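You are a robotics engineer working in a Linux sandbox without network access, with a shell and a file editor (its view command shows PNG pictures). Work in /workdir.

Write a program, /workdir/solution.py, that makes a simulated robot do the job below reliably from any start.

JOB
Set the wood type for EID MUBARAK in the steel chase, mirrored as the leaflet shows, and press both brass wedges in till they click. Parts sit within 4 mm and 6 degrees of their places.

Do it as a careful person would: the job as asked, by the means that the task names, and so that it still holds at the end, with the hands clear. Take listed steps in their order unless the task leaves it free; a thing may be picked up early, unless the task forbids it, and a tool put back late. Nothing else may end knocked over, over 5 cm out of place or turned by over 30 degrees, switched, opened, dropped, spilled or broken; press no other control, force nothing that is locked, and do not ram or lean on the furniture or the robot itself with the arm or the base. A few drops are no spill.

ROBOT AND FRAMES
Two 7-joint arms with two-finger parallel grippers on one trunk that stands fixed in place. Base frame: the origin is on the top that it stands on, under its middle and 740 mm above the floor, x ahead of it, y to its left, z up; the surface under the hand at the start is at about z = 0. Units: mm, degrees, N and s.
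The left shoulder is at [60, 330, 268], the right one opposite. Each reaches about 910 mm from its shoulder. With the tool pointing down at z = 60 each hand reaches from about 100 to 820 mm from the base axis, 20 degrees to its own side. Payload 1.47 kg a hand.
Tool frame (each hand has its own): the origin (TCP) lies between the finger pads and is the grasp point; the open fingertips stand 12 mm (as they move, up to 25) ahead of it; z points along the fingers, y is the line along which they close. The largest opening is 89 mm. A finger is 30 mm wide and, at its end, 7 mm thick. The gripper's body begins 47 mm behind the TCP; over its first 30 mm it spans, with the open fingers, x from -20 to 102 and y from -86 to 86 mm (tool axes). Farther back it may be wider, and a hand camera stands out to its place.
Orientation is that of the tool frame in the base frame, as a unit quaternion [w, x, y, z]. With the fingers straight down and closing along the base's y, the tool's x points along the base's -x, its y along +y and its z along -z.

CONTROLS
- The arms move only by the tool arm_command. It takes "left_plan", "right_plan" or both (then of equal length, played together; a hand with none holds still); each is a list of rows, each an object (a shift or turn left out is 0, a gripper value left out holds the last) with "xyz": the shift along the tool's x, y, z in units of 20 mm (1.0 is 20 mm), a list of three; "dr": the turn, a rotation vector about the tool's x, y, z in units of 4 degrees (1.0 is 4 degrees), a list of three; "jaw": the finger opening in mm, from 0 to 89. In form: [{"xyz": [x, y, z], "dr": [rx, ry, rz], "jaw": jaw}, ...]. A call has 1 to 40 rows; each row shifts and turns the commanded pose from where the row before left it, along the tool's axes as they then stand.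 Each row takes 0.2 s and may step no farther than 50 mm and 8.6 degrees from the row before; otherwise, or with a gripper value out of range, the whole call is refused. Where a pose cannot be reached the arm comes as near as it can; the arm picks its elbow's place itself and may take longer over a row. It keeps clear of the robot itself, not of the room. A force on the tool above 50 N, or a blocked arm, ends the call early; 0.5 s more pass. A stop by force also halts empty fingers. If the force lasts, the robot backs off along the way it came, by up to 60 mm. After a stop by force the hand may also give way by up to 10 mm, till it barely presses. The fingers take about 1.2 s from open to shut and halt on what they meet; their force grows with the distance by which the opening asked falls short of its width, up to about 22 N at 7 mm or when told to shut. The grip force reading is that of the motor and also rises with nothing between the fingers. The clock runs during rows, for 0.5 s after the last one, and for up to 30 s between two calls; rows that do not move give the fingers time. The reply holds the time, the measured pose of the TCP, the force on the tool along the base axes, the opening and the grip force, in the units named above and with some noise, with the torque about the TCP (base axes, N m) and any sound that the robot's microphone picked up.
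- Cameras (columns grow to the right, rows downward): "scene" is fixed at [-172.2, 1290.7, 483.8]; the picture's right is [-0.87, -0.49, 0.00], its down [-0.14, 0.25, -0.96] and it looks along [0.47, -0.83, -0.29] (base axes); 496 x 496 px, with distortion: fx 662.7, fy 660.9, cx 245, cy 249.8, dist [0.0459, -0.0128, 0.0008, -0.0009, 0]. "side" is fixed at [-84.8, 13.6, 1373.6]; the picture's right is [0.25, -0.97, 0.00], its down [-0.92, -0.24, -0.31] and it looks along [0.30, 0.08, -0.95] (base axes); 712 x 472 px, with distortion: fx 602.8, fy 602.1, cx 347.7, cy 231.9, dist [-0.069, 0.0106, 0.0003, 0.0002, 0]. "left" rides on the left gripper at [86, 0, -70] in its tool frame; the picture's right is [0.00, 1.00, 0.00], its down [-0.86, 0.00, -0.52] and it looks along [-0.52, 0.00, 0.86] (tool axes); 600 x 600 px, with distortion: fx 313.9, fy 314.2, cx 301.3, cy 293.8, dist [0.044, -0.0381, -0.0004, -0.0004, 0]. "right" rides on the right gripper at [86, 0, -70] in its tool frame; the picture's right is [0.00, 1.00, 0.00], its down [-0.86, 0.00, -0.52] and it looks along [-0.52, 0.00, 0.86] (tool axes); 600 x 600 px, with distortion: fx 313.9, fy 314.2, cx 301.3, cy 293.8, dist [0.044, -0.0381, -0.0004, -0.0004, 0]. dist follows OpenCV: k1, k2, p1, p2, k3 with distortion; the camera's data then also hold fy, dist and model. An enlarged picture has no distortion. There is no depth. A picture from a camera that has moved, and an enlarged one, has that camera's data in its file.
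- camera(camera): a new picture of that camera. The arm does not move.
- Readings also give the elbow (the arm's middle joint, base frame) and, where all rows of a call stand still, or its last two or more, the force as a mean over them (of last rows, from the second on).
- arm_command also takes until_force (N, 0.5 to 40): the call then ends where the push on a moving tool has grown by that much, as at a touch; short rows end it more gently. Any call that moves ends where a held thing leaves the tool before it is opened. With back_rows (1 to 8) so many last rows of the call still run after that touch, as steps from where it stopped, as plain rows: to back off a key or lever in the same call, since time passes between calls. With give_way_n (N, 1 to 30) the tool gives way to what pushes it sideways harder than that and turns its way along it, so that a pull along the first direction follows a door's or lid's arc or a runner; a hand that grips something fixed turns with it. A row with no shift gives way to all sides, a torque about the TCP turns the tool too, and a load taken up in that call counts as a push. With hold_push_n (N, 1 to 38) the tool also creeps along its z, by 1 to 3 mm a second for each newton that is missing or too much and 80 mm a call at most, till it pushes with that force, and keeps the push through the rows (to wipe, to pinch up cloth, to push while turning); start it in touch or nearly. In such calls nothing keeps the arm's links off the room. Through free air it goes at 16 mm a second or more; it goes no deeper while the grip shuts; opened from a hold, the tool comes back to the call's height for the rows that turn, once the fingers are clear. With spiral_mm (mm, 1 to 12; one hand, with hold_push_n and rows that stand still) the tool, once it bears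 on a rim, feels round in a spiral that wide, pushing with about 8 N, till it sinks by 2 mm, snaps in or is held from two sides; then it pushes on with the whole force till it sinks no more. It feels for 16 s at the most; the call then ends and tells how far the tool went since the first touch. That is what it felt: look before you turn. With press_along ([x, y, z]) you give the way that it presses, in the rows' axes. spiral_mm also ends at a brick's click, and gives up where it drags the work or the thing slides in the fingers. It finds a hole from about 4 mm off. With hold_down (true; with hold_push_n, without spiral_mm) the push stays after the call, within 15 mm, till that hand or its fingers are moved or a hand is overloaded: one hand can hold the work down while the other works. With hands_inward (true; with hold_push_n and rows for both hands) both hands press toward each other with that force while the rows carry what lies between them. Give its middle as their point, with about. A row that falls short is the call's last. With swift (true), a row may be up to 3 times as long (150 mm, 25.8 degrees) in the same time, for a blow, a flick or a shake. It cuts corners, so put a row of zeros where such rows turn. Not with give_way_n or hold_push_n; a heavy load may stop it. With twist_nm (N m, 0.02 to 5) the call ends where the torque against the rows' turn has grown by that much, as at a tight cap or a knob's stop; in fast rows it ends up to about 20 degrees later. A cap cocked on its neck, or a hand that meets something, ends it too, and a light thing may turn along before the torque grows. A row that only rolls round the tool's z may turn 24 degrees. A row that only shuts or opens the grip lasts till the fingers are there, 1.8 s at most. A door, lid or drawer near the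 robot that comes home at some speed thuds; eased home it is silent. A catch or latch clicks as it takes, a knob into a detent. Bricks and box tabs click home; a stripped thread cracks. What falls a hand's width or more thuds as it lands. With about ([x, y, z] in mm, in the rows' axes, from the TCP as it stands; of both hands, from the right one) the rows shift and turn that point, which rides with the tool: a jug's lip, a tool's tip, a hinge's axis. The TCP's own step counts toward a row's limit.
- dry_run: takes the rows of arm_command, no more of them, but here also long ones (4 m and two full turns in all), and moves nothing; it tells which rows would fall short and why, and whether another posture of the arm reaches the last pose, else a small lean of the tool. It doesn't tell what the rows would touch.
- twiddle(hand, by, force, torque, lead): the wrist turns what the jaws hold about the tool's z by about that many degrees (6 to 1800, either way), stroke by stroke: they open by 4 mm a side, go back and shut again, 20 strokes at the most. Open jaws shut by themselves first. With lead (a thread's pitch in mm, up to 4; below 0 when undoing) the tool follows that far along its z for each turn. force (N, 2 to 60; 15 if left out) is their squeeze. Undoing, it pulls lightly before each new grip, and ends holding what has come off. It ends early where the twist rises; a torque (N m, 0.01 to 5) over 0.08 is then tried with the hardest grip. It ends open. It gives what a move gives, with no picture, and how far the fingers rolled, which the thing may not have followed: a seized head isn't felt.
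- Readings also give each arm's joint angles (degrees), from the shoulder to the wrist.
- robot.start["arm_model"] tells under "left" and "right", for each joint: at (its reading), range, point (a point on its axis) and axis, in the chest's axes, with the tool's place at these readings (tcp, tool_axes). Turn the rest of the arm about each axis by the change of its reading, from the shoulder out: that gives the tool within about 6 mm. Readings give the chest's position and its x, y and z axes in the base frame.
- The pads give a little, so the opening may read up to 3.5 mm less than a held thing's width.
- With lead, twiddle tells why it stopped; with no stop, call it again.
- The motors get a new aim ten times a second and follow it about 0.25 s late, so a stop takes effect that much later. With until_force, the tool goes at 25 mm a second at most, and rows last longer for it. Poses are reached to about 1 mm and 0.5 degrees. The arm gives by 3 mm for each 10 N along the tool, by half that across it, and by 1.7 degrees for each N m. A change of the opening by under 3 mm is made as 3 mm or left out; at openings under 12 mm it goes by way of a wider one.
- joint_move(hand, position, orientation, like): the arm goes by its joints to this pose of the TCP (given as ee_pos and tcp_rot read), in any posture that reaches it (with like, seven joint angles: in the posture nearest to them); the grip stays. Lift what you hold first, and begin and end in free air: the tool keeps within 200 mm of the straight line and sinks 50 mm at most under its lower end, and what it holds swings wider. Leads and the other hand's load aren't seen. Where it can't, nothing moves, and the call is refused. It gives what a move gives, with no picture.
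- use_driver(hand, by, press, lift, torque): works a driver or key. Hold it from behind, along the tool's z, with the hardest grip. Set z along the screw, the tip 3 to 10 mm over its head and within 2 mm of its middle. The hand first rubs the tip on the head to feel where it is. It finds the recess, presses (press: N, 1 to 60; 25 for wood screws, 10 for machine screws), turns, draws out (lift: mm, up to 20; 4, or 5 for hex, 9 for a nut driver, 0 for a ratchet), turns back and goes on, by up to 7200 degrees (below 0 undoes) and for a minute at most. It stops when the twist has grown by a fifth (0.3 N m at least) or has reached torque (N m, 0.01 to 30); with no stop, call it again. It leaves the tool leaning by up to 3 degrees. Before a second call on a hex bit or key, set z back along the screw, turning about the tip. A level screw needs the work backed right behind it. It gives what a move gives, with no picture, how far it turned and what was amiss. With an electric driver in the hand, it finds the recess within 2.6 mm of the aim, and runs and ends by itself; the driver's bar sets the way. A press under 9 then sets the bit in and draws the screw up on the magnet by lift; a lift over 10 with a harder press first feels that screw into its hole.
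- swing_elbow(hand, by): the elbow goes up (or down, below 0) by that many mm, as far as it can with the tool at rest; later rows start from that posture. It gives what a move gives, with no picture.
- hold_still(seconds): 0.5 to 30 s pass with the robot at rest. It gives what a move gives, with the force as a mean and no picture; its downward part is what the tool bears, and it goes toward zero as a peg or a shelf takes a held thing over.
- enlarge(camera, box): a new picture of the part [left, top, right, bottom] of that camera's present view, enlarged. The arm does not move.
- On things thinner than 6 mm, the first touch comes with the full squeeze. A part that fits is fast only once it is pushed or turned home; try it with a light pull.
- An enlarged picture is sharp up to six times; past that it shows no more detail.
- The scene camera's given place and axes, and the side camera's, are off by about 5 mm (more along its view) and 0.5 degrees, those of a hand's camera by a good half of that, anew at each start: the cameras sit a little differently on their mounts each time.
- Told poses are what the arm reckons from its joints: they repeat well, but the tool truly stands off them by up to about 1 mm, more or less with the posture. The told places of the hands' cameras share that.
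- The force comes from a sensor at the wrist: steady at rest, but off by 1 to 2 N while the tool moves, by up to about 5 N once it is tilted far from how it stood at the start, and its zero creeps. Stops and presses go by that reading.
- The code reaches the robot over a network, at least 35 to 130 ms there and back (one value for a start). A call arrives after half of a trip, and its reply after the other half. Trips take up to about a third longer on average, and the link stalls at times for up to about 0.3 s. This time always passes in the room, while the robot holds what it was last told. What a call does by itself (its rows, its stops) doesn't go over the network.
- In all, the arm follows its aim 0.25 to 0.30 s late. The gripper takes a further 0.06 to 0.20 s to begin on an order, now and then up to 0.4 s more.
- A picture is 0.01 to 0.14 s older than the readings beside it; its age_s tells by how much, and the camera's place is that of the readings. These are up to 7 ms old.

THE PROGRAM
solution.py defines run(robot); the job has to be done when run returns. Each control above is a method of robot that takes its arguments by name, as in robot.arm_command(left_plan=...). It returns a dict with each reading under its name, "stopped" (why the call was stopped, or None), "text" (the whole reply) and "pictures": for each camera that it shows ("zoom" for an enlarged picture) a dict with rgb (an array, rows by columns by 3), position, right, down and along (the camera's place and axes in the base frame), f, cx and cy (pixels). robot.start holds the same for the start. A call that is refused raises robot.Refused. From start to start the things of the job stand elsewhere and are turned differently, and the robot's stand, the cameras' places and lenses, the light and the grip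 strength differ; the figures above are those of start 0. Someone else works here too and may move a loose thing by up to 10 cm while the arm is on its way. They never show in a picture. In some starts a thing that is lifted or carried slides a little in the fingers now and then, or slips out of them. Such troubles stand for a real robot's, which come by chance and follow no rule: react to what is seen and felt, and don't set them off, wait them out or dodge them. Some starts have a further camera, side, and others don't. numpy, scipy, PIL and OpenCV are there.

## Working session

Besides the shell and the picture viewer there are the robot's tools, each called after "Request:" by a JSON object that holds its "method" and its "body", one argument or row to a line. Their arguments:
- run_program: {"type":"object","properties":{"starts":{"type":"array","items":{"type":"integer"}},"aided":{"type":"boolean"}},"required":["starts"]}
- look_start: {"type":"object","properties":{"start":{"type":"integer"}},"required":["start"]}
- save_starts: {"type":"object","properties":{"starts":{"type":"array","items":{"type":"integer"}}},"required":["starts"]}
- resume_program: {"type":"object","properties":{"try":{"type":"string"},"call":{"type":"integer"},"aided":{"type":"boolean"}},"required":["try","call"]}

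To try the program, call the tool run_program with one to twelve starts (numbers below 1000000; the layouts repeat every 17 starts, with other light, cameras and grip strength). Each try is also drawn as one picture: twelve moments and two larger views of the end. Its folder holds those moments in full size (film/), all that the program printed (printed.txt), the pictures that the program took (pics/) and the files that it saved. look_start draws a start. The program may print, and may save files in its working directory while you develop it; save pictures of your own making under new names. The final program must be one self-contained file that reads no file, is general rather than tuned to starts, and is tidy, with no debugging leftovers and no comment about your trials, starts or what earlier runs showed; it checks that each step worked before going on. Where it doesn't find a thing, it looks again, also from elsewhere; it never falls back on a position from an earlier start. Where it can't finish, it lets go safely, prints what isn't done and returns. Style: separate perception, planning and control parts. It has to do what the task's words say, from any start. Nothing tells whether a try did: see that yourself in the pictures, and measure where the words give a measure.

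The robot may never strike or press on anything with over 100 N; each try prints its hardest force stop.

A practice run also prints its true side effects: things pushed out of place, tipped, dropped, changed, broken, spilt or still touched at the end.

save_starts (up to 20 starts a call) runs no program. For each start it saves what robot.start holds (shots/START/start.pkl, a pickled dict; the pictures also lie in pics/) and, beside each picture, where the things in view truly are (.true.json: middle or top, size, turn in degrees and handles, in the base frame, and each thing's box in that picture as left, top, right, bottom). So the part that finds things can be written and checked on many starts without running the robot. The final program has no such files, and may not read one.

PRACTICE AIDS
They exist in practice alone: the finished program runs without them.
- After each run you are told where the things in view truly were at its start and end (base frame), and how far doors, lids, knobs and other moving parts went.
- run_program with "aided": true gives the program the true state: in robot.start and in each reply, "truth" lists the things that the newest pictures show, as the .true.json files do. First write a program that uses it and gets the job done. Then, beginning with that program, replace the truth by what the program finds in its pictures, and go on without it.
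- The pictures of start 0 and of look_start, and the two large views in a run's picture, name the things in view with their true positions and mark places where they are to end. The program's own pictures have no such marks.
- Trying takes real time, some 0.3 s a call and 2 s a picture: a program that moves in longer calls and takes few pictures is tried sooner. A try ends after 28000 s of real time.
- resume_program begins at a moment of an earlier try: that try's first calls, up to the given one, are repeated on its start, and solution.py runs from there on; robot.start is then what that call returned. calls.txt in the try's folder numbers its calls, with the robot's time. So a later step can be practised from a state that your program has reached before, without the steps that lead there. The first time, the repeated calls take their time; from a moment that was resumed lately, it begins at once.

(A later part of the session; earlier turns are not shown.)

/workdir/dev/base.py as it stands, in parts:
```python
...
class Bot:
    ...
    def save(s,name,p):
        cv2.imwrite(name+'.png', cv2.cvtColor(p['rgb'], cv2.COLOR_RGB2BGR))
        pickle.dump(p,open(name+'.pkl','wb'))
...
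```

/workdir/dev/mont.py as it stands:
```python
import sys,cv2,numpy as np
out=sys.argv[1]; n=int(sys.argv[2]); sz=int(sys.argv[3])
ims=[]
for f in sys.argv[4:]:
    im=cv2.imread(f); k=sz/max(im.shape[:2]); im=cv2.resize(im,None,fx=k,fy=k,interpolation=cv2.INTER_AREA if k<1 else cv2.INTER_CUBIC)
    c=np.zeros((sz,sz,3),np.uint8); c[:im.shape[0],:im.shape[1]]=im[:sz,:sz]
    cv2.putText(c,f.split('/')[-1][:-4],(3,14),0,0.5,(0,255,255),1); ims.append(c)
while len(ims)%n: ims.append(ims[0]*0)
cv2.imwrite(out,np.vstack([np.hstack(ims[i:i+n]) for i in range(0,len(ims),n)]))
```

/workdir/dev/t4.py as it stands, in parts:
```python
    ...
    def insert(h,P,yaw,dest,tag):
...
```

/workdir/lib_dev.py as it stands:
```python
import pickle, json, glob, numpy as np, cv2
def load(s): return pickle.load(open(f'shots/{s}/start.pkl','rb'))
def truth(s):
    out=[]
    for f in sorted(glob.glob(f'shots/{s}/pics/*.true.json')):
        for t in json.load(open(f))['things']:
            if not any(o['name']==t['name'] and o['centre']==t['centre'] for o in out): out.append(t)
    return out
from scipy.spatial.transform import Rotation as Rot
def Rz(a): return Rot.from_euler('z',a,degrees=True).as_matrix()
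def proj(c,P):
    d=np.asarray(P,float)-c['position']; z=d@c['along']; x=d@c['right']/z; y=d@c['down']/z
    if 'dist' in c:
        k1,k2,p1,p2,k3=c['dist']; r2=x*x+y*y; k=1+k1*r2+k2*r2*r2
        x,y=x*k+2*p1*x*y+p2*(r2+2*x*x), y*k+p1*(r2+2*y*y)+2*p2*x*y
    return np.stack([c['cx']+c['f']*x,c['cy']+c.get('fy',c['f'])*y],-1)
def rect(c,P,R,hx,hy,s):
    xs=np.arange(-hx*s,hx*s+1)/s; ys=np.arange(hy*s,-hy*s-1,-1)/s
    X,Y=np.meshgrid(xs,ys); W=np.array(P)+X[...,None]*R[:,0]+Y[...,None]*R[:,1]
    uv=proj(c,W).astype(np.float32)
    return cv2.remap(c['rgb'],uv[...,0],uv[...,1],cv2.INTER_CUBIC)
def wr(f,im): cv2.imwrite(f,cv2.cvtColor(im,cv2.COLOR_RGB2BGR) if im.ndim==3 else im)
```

View /workdir/pics/a.png

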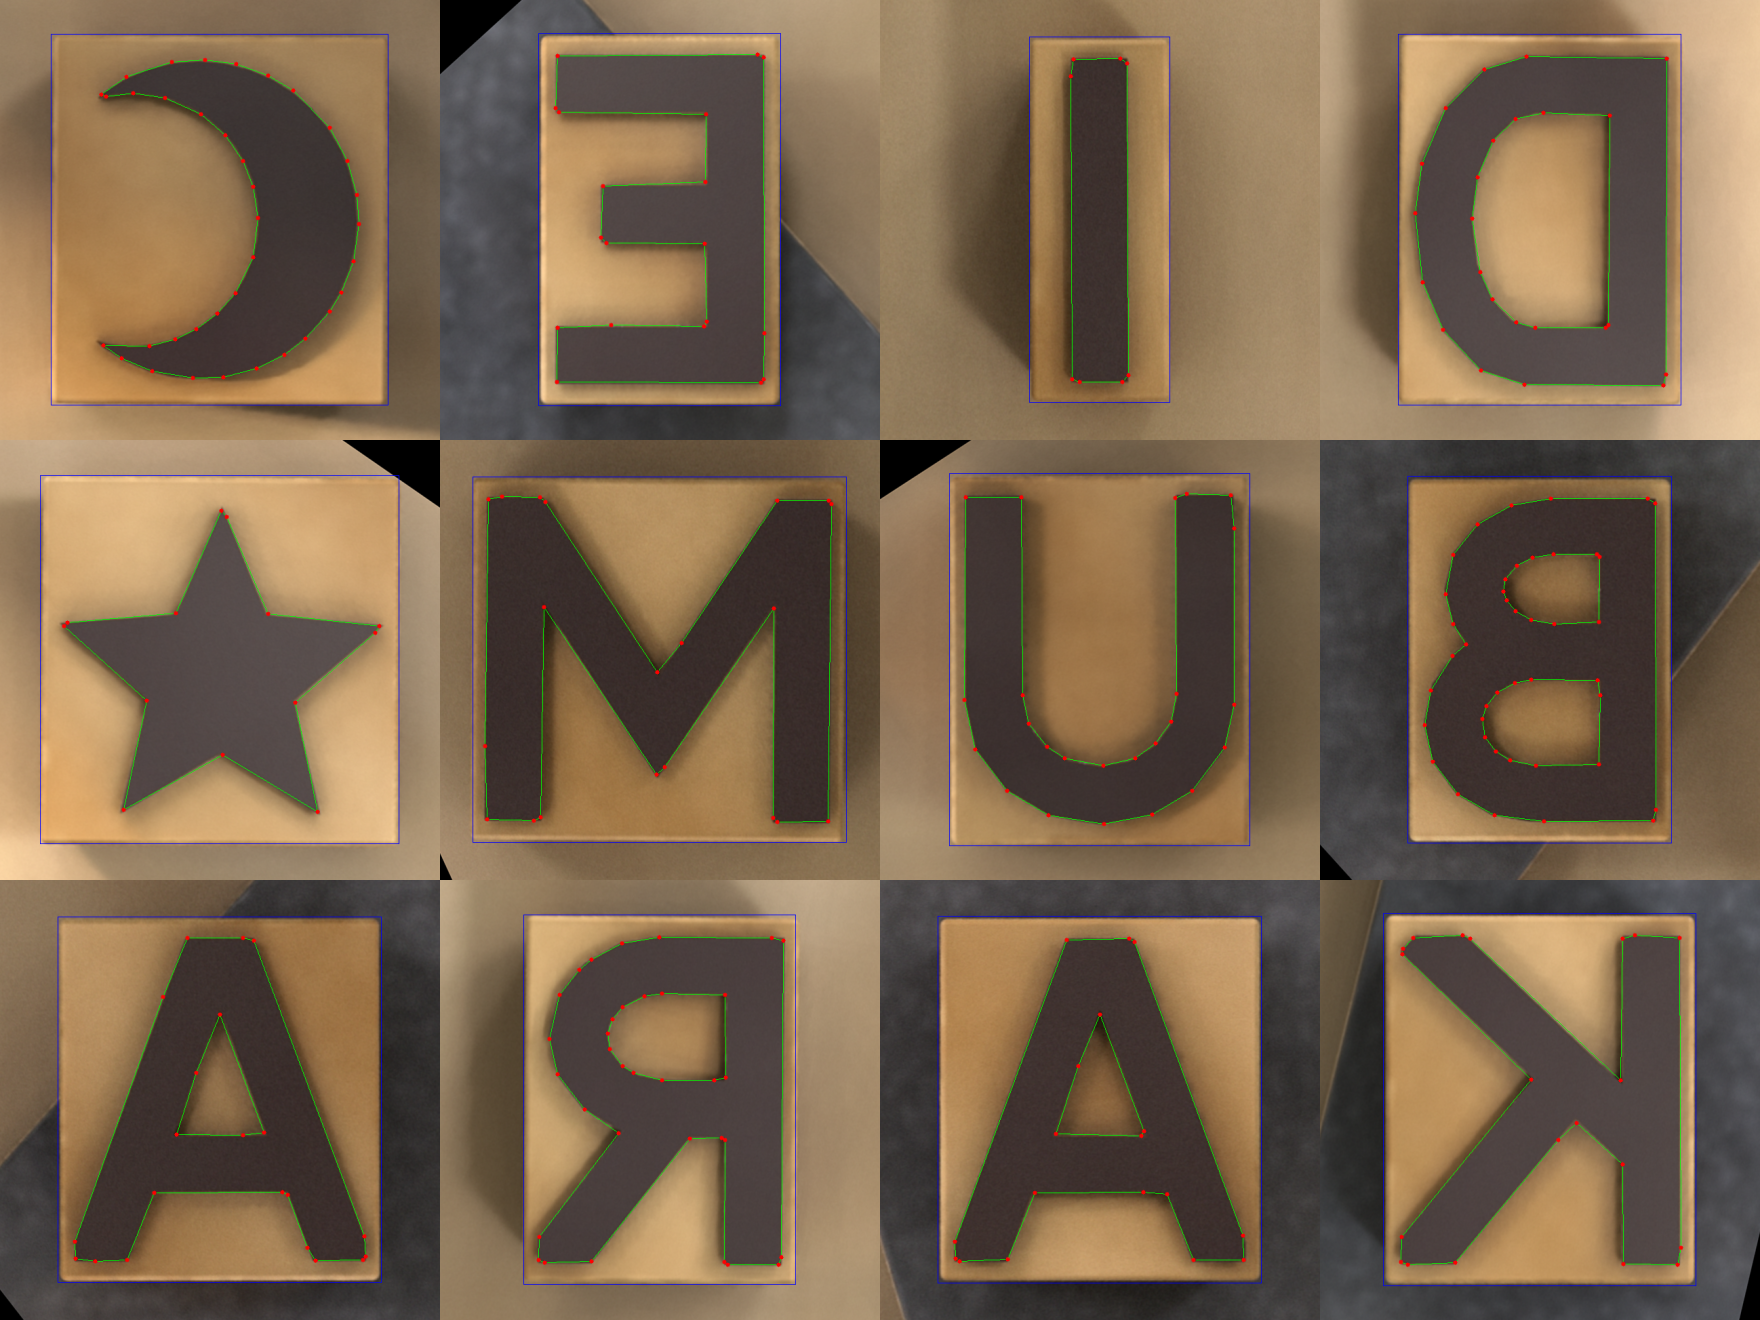

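```bash
cd /workdir; cat > dev/leaf.py <<'E'
import sys; sys.path.insert(0,'/workdir')
from lib_dev import *
lean=float(sys.argv[1]); y0=float(sys.argv[2])
tiles=[]
for s,cams in [(1,['side','left','scene']),(3,['side','left','scene']),(8,['side','right','scene']),(15,['side','right','scene'])]:
    d=load(s); t=[t for t in truth(s) if 'leaflet' in t['name']][0]
    R=Rz(t['yaw']); a=np.radians(lean); up=R@[0,np.sin(a),np.cos(a)]
    P=np.array([*t['centre'][:2],0])+R@[0,y0,0]+up*148.5
    for c in cams:
        im=rect(d['pictures'][c],P,np.c_[R[:,0],up,np.cross(R[:,0],up)],240,175,1)
        cv2.rectangle(im,(30,27),(450,324),(255,0,0),1); tiles.append(im)
wr('pics/a.png',np.vstack([np.hstack(tiles[i:i+3]) for i in range(0,12,3)]))
E
python3 dev/leaf.py 27 -96.5
```

```text
(no output)
```

View /workdir/pics/a.png

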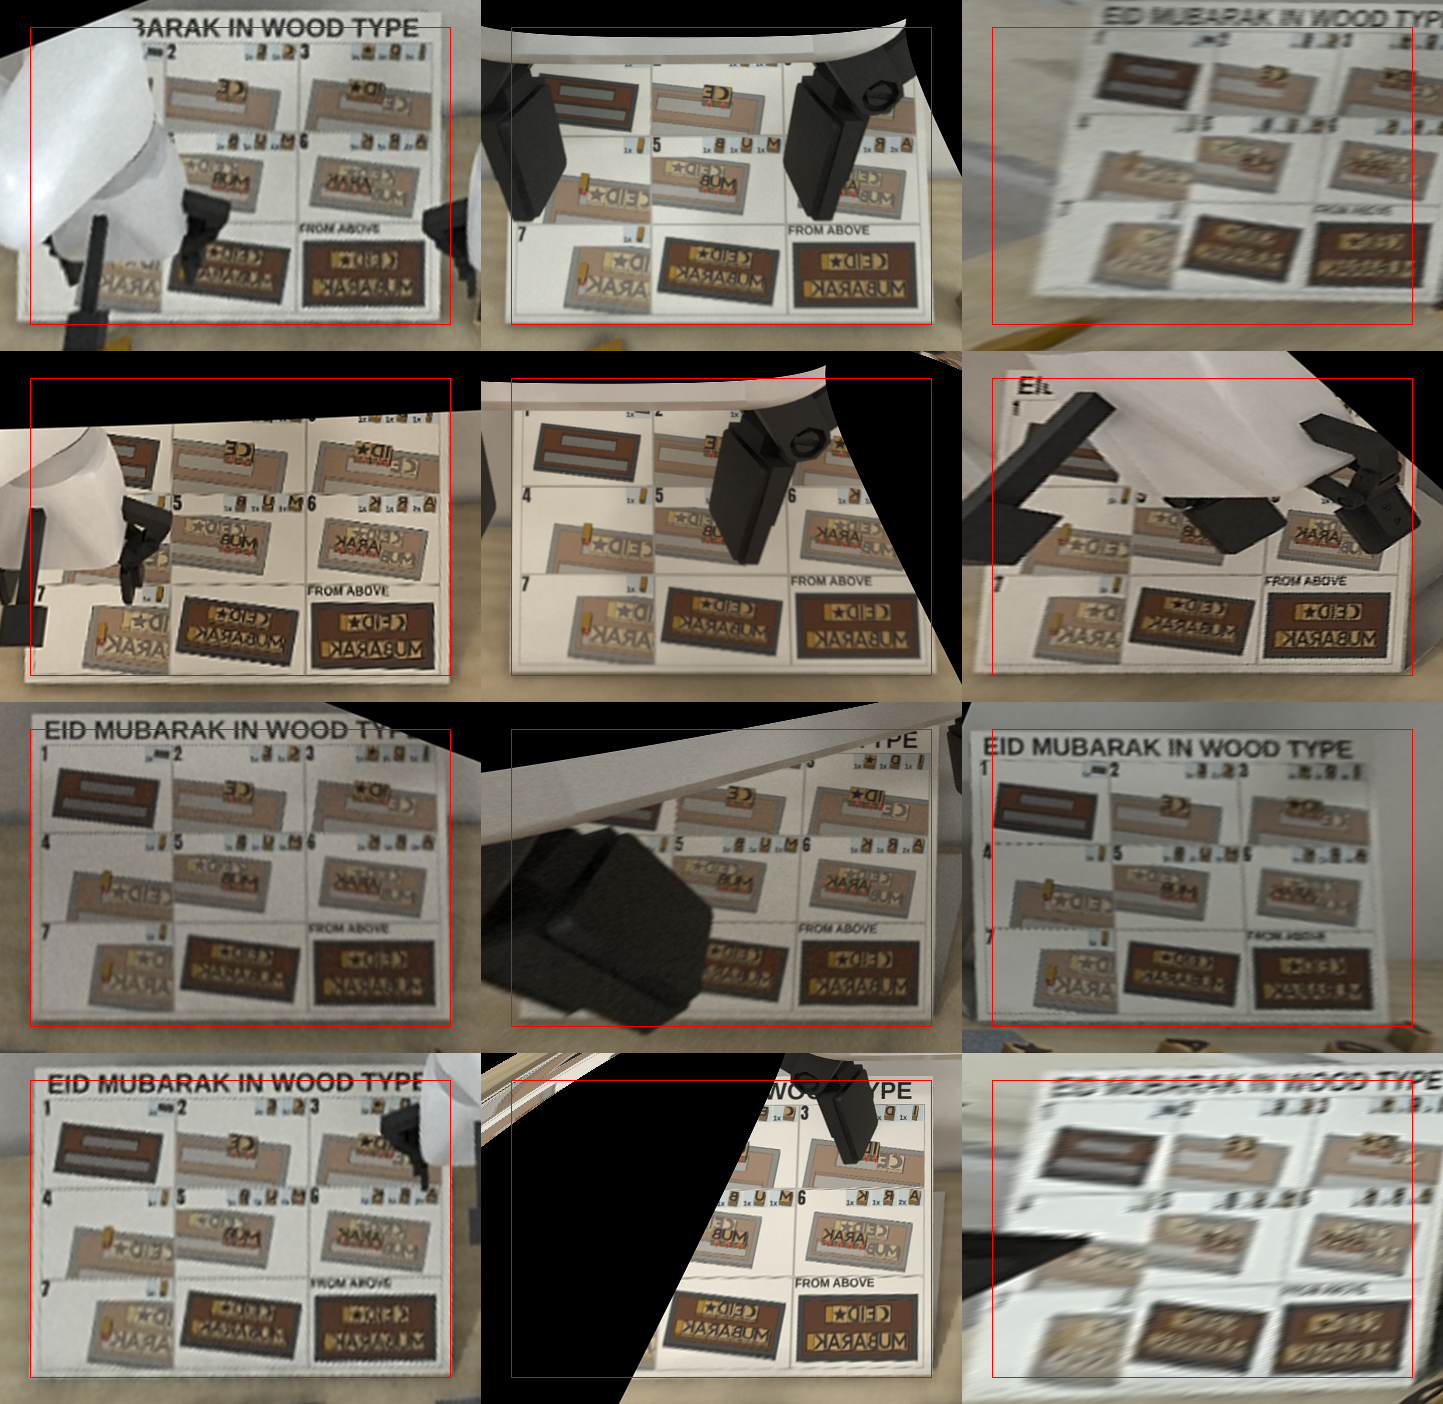

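```bash
cd /workdir; cat > dev/leaf.py <<'E'
import sys; sys.path.insert(0,'/workdir')
from lib_dev import *
from scipy.optimize import minimize
V=[]
for s in (1,3,4,6,8,14,15):
    d=load(s); t=[t for t in truth(s) if 'leaflet' in t['name']][0]
    for c in d['pictures']: V.append((s,c,d['pictures'][c],t))
def tex(v,lean,y0,S=0.5):
    R=Rz(v[3]['yaw']); a=np.radians(lean); up=R@[0,np.sin(a),np.cos(a)]
    P=np.array([*v[3]['centre'][:2],0])+R@[0,y0,0]+up*160
    return rect(v[2],P,np.c_[R[:,0],up,np.cross(R[:,0],up)],220,170,S)
def feat(im):
    g=np.log(im.astype(np.float32).mean(2)+10); g=cv2.GaussianBlur(g,(0,0),1.5)-cv2.GaussianBlur(g,(0,0),8); return np.tanh(g*3)
def cost(p):
    F=np.array([feat(tex(v,*p)) for v in V]); return -(F.mean(0)**2).mean()
r=minimize(cost,[32,-98],method='Nelder-Mead',options=dict(initial_simplex=[[32,-98],[35,-98],[32,-104]],xatol=.1)); print(r.x)
ims=np.array([tex(v,*r.x,2) for v in V if v[0] in (4,8,15,6,1,3) and v[1]=='side' or (v[0]==8 and v[1]=='scene')]).astype(np.float32)
g=ims.mean(3); g/=np.percentile(g,85,axis=(1,2))[:,None,None]; g[g==0]=np.nan
m=np.nanmedian(g,0); np.save('dev/leaftex.npy',m)
o=np.clip(m*220,0,255).astype(np.uint8); o=cv2.cvtColor(o,cv2.COLOR_GRAY2RGB)
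for x in range(-220,221,20): cv2.line(o,((x+220)*2,0),((x+220)*2,8 if x%100 else 20),(255,0,0),1)
for y in range(0,330,20): cv2.line(o,(0,(330-y)*2),(8 if y%100 else 20,(330-y)*2),(255,0,0),1)
wr('pics/a.png',o)
E
python3 dev/leaf.py
```

```text
[ 29.63399553 -98.63025331]
```

View /workdir/pics/a.png

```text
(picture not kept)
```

```bash
cd /workdir; python3 dev/mont.py pics/b.png 2 600 runs/006_start3/m0.png runs/006_start3/m1.png shots/11/pics/000_side.png shots/8/pics/000_scene.png
```

```text
(no output)
```

View /workdir/pics/b.png

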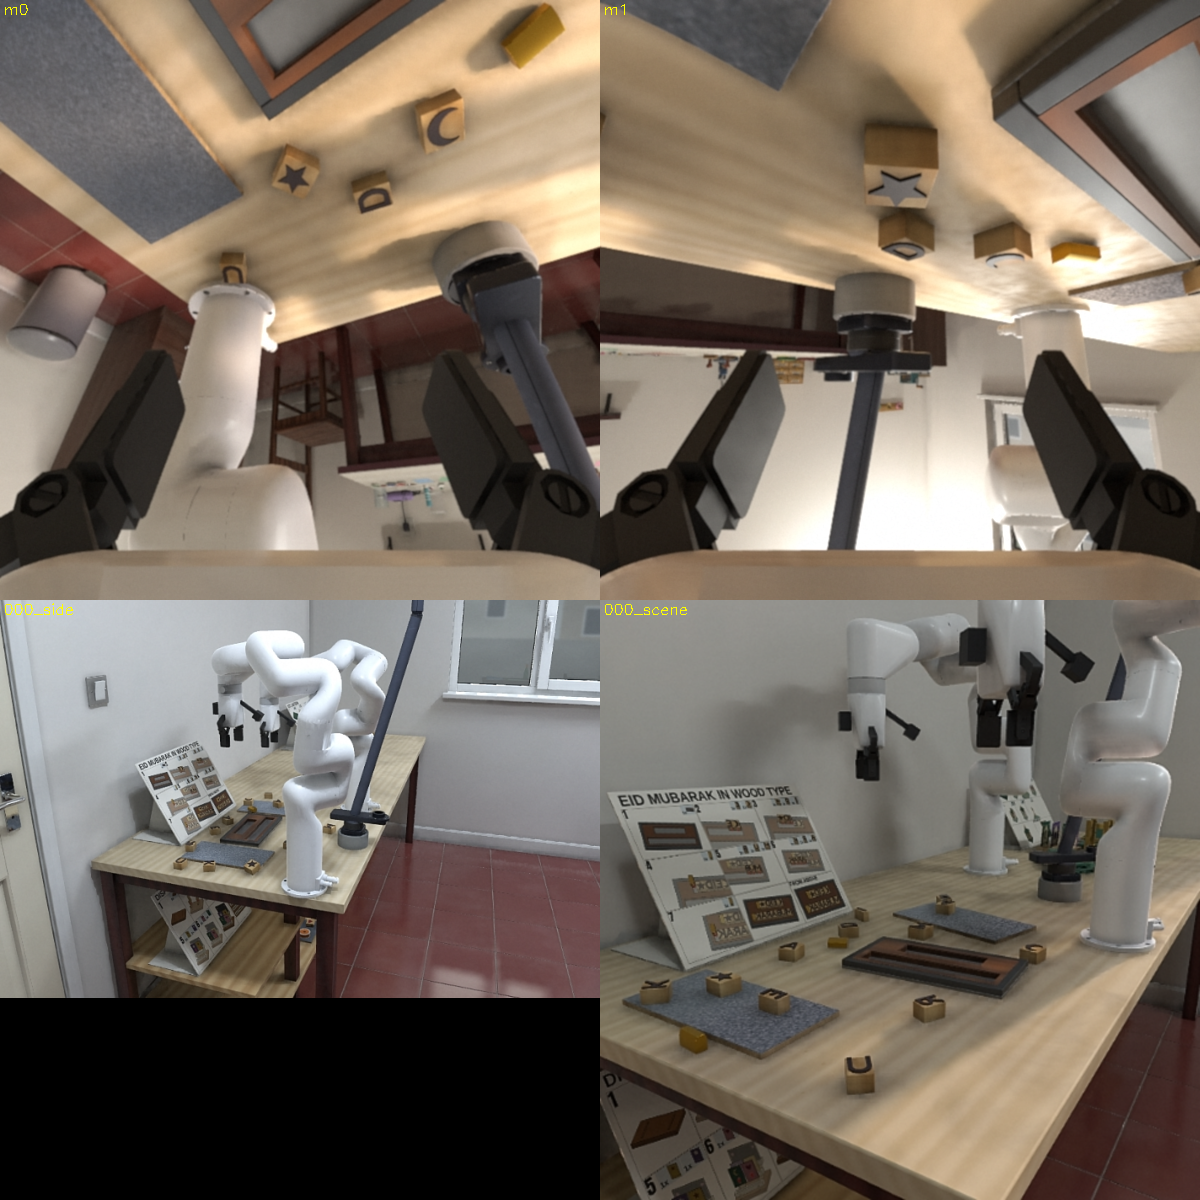

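```bash
cd /workdir; ls -la . dev runs shots | head -120; cat lib_dev.py; cat dev/base.py; cat dev/kin.py
```

```text
.:
total 40
drwxr-xr-x  7 agent agent 4096 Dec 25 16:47 .
drwxr-xr-x 22 root  root  4096 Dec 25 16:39 ..
drwxr-xr-x  2 agent agent 4096 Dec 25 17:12 dev
-rw-r--r--  1 agent agent 1170 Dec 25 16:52 lib_dev.py
drwxr-xr-x  2 agent agent 4096 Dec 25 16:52 pics
drwxr-xr-x  9 agent agent 4096 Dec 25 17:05 runs
drwxr-xr-x 19 agent agent 4096 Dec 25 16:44 shots
-rw-r--r--  1 agent agent 7406 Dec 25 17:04 solution.py
drwxr-xr-x  3 agent agent 4096 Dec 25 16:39 start0

dev:
total 9328
drwxr-xr-x 2 agent agent    4096 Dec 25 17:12 .
drwxr-xr-x 7 agent agent    4096 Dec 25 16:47 ..
-rw-r--r-- 1 agent agent    3787 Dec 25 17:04 base.py
-rw-r--r-- 1 agent agent 7102934 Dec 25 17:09 glyphs.pkl
-rw-r--r-- 1 agent agent    3391 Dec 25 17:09 glyphs.py
-rw-r--r-- 1 agent agent    1239 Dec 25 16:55 kin.py
-rw-r--r-- 1 agent agent    1403 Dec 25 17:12 leaf.py
-rw-r--r-- 1 agent agent 2399972 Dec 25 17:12 leaftex.npy
-rw-r--r-- 1 agent agent     530 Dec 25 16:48 mont.py
-rw-r--r-- 1 agent agent     760 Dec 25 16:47 t1.py
-rw-r--r-- 1 agent agent    1422 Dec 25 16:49 t2.py
-rw-r--r-- 1 agent agent    2342 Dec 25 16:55 t3.py
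-rw-r--r-- 1 agent agent    2380 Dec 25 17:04 t4.py

runs:
total 36
drwxr-xr-x 9 agent agent 4096 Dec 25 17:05 .
drwxr-xr-x 7 agent agent 4096 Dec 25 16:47 ..
drwxr-xr-x 4 agent agent 4096 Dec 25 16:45 002_start3
drwxr-xr-x 3 agent agent 4096 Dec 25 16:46 003_start3
drwxr-xr-x 4 agent agent 4096 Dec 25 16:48 004_start3
drwxr-xr-x 4 agent agent 4096 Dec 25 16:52 005_start3
drwxr-xr-x 4 agent agent 4096 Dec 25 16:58 006_start3
drwxr-xr-x 4 agent agent 4096 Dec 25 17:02 007_start3
drwxr-xr-x 4 agent agent 4096 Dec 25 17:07 008_start3

shots:
total 76
drwxr-xr-x 19 agent agent 4096 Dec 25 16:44 .
drwxr-xr-x  7 agent agent 4096 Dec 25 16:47 ..
drwxr-xr-x  3 agent agent 4096 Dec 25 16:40 0
drwxr-xr-x  3 agent agent 4096 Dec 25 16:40 1
drwxr-xr-x  3 agent agent 4096 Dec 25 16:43 10
drwxr-xr-x  3 agent agent 4096 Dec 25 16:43 11
drwxr-xr-x  3 agent agent 4096 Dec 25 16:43 12
drwxr-xr-x  3 agent agent 4096 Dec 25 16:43 13
drwxr-xr-x  3 agent agent 4096 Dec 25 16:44 14
drwxr-xr-x  3 agent agent 4096 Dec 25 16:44 15
drwxr-xr-x  3 agent agent 4096 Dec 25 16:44 16
drwxr-xr-x  3 agent agent 4096 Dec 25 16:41 2
drwxr-xr-x  3 agent agent 4096 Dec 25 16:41 3
drwxr-xr-x  3 agent agent 4096 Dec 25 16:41 4
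drwxr-xr-x  3 agent agent 4096 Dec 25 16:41 5
drwxr-xr-x  3 agent agent 4096 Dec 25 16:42 6
drwxr-xr-x  3 agent agent 4096 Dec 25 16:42 7
drwxr-xr-x  3 agent agent 4096 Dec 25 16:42 8
drwxr-xr-x  3 agent agent 4096 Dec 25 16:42 9
import pickle, json, glob, numpy as np, cv2
def load(s): return pickle.load(open(f'shots/{s}/start.pkl','rb'))
def truth(s):
    out=[]
    for f in sorted(glob.glob(f'shots/{s}/pics/*.true.json')):
        for t in json.load(open(f))['things']:
            if not any(o['name']==t['name'] and o['centre']==t['centre'] for o in out): out.append(t)
    return out
from scipy.spatial.transform import Rotation as Rot
def Rz(a): return Rot.from_euler('z',a,degrees=True).as_matrix()
def proj(c,P):
    d=np.asarray(P,float)-c['position']; z=d@c['along']; x=d@c['right']/z; y=d@c['down']/z
    if 'dist' in c:
        k1,k2,p1,p2,k3=c['dist']; r2=x*x+y*y; k=1+k1*r2+k2*r2*r2
        x,y=x*k+2*p1*x*y+p2*(r2+2*x*x), y*k+p1*(r2+2*y*y)+2*p2*x*y
    return np.stack([c['cx']+c['f']*x,c['cy']+c.get('fy',c['f'])*y],-1)
def rect(c,P,R,hx,hy,s):
    xs=np.arange(-hx*s,hx*s+1)/s; ys=np.arange(hy*s,-hy*s-1,-1)/s
    X,Y=np.meshgrid(xs,ys); W=np.array(P)+X[...,None]*R[:,0]+Y[...,None]*R[:,1]
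    uv=proj(c,W).astype(np.float32)
    return cv2.remap(c['rgb'],uv[...,0],uv[...,1],cv2.INTER_CUBIC)
def wr(f,im): cv2.imwrite(f,cv2.cvtColor(im,cv2.COLOR_RGB2BGR) if im.ndim==3 else im)
import numpy as np, cv2, json, time, pickle
from scipy.spatial.transform import Rotation as Rot
def q2R(q): return Rot.from_quat([q[1],q[2],q[3],q[0]]).as_matrix()
def R2q(R):
    q=Rot.from_matrix(R).as_quat(); return [float(q[3]),float(q[0]),float(q[1]),float(q[2])]
DOWN=np.diag([-1.,1,-1])
def Rz(a): return Rot.from_euler('z',a,degrees=True).as_matrix()
def Ry(a): return Rot.from_euler('y',a,degrees=True).as_matrix()
def Rx(a): return Rot.from_euler('x',a,degrees=True).as_matrix()
def tool(yaw,pitch=0): return Rz(yaw)@DOWN@Ry(pitch)
np.set_printoptions(suppress=True)
def tip(o): return 25.5-55+np.sqrt(55**2-((o-18)/2)**2)
class Bot:
    def __init__(s,robot):
        s.r=robot; s.last=robot.start; s.n=0; s.cmd={h:s.pose(h) for h in ('left','right')}; s.K={h:Kin(robot.start,h) for h in ('left','right')}
    def pose(s,h): return np.array(s.last[h+'_ee_pos']), q2R(s.last[h+'_tcp_rot'])
    def rows(s,h,p,R,step=45,jaw=None):
        p0,R0=s.cmd[h]; p=np.array(p,float)
        rv=Rot.from_matrix(R0.T@R).as_rotvec(degrees=True)
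        n=int(max(1,np.ceil(np.linalg.norm(p-p0)/step),np.ceil(np.linalg.norm(rv)/8)))
        out=[]
        for i in range(n):
            Ri=R0@Rot.from_rotvec(rv*i/n,degrees=True).as_matrix()
            row={'xyz':list(Ri.T@(p-p0)/n/20),'dr':list(rv/n/4)}
            if jaw is not None: row['jaw']=jaw
            out.append(row)
        return out
    def go(s,h,p,R,step=45,jaw=None,hold=0,**kw):
        t=time.time()
        s.last=s.r.arm_command(**{h+'_plan':s.rows(h,p,R,step,jaw)+[{'xyz':[0,0,0]}]*hold},**kw)
        pp,RR=s.pose(h)
        if s.last['stopped']:
            p0=s.cmd[h][0]; d=np.array(p)-p0; k=np.clip((pp-p0)@d/max(d@d,1e-9),0,1); s.cmd[h]=(p0+k*d,R)
        else: s.cmd[h]=(np.array(p,float),R)
        for k in s.last:
            if 'sound' in k or 'hear' in k: print('SOUND',k,s.last[k])
        print('go',np.round(p,1),np.round(pp-p,1),round(np.degrees(Rot.from_matrix(R.T@RR).magnitude()),1),'F',s.last[h+'_contact_force'],'open',s.last[h+'_opening'],s.last[h+'_gripper_force'],str(s.last['stopped'])[:20])
        return s.last
    def save(s,name,p):
        cv2.imwrite(name+'.png', cv2.cvtColor(p['rgb'], cv2.COLOR_RGB2BGR))
        pickle.dump(p,open(name+'.pkl','wb'))
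    def zoom(s,name,cam,P,half):
        c=s.r.camera(camera=cam)['pictures'][cam]
        d=np.array(P)-c['position']; z=d@c['along']
        u=c['cx']+c['f']*(d@c['right'])/z; v=c['cy']+c['f']*(d@c['down'])/z; k=half*c['f']/z
        r=s.r.enlarge(camera=cam,box=[max(0,int(u-k)),max(0,int(v-k)),min(c['rgb'].shape[1],int(u+k)),min(c['rgb'].shape[0],int(v+k))])
        s.save(name,r['pictures']['zoom']); s.save(name+'_full',c)
        return r

    def jm(s,h,p,R):
        K=s.K[h]; best=None
        for j7 in (-150,-50,50,150):
          for j3 in (0,-60,60):
            pref=np.radians([0,-10,j3,120,0,60,j7]); q,e=K.ik(np.array(p,float),R,pref,pref)
            c=e*1000+abs(q[2])*.3+abs(q[4])*.3+abs(q[6])*.2
            if best is None or c<best[0]: best=(c,q,e)
        c,q,e=best
        s.last=s.r.joint_move(hand=h,position=list(map(float,p)),orientation=R2q(R),like=list(np.degrees(q)))
        s.cmd[h]=(np.array(p,float),R)
        print('jm',np.round(np.degrees(q),1),round(e,4),'->',s.last[h+'_joint angles'],s.last[h+'_ee_pos'],s.last['stopped'])
    def jaw(s,h,o):
        s.last=s.r.arm_command(**{h+'_plan':[{'jaw':o}]}); print('jaw',o,s.last[h+'_opening'],s.last[h+'_gripper_force'],s.last[h+'_contact_force'],s.last['stopped'],s.last['t'])
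    def truth(s,name):
        for c in ('side',):
            T=s.r.camera(camera=c).get('truth',[])
        print('  TRUTH',[(t['centre'],t['yaw'],t['tilt'],t['foot_top_z']) for t in T if name in t['name']])
        return [t for t in T if name in t['name']]
class Kin:
    def __init__(s,start,h):
        m=start['arm_model'][h]; C=np.array(start['chest axes']).T; c=np.array(start['chest position'])
        s.at=np.radians(m['at']); s.lim=np.radians(m['range'])
        s.pt=np.array(m['point'])@C.T+c; s.ax=np.array(m['axis'])@C.T; s.ax/=np.linalg.norm(s.ax,axis=1,keepdims=True)
        s.tcp=C@m['tcp']+c; s.R=Rot.from_matrix(C@np.array(m['tool_axes']).T).as_matrix()
    def fk(s,q):
        R=np.eye(3); t=np.zeros(3); P=[];A=[]
        for i in range(7):
            P.append(R@s.pt[i]+t); A.append(R@s.ax[i])
            Q=Rot.from_rotvec(s.ax[i]*(q[i]-s.at[i])).as_matrix()
            t=t+R@(s.pt[i]-Q@s.pt[i]); R=R@Q
        return R@s.tcp+t,R@s.R,np.array(P),np.array(A)
    def ik(s,p,R,q,pref=None):
        q=np.array(q,float)
        for it in range(150):
            pp,RR,P,A=s.fk(q)
            e=np.r_[(p-pp)/300,Rot.from_matrix(R@RR.T).as_rotvec()]
            J=np.vstack([np.cross(A,pp-P).T/300,A.T])
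            Ji=J.T@np.linalg.inv(J@J.T+1e-4*np.eye(6))
            dq=Ji@e
            if pref is not None and it<100: dq+=(np.eye(7)-Ji@J)@(pref-q)*0.2
            dq*=min(1,0.3/np.abs(dq).max()); q=np.clip(q+dq,s.lim[:,0],s.lim[:,1])
        return q,np.linalg.norm(e)
```

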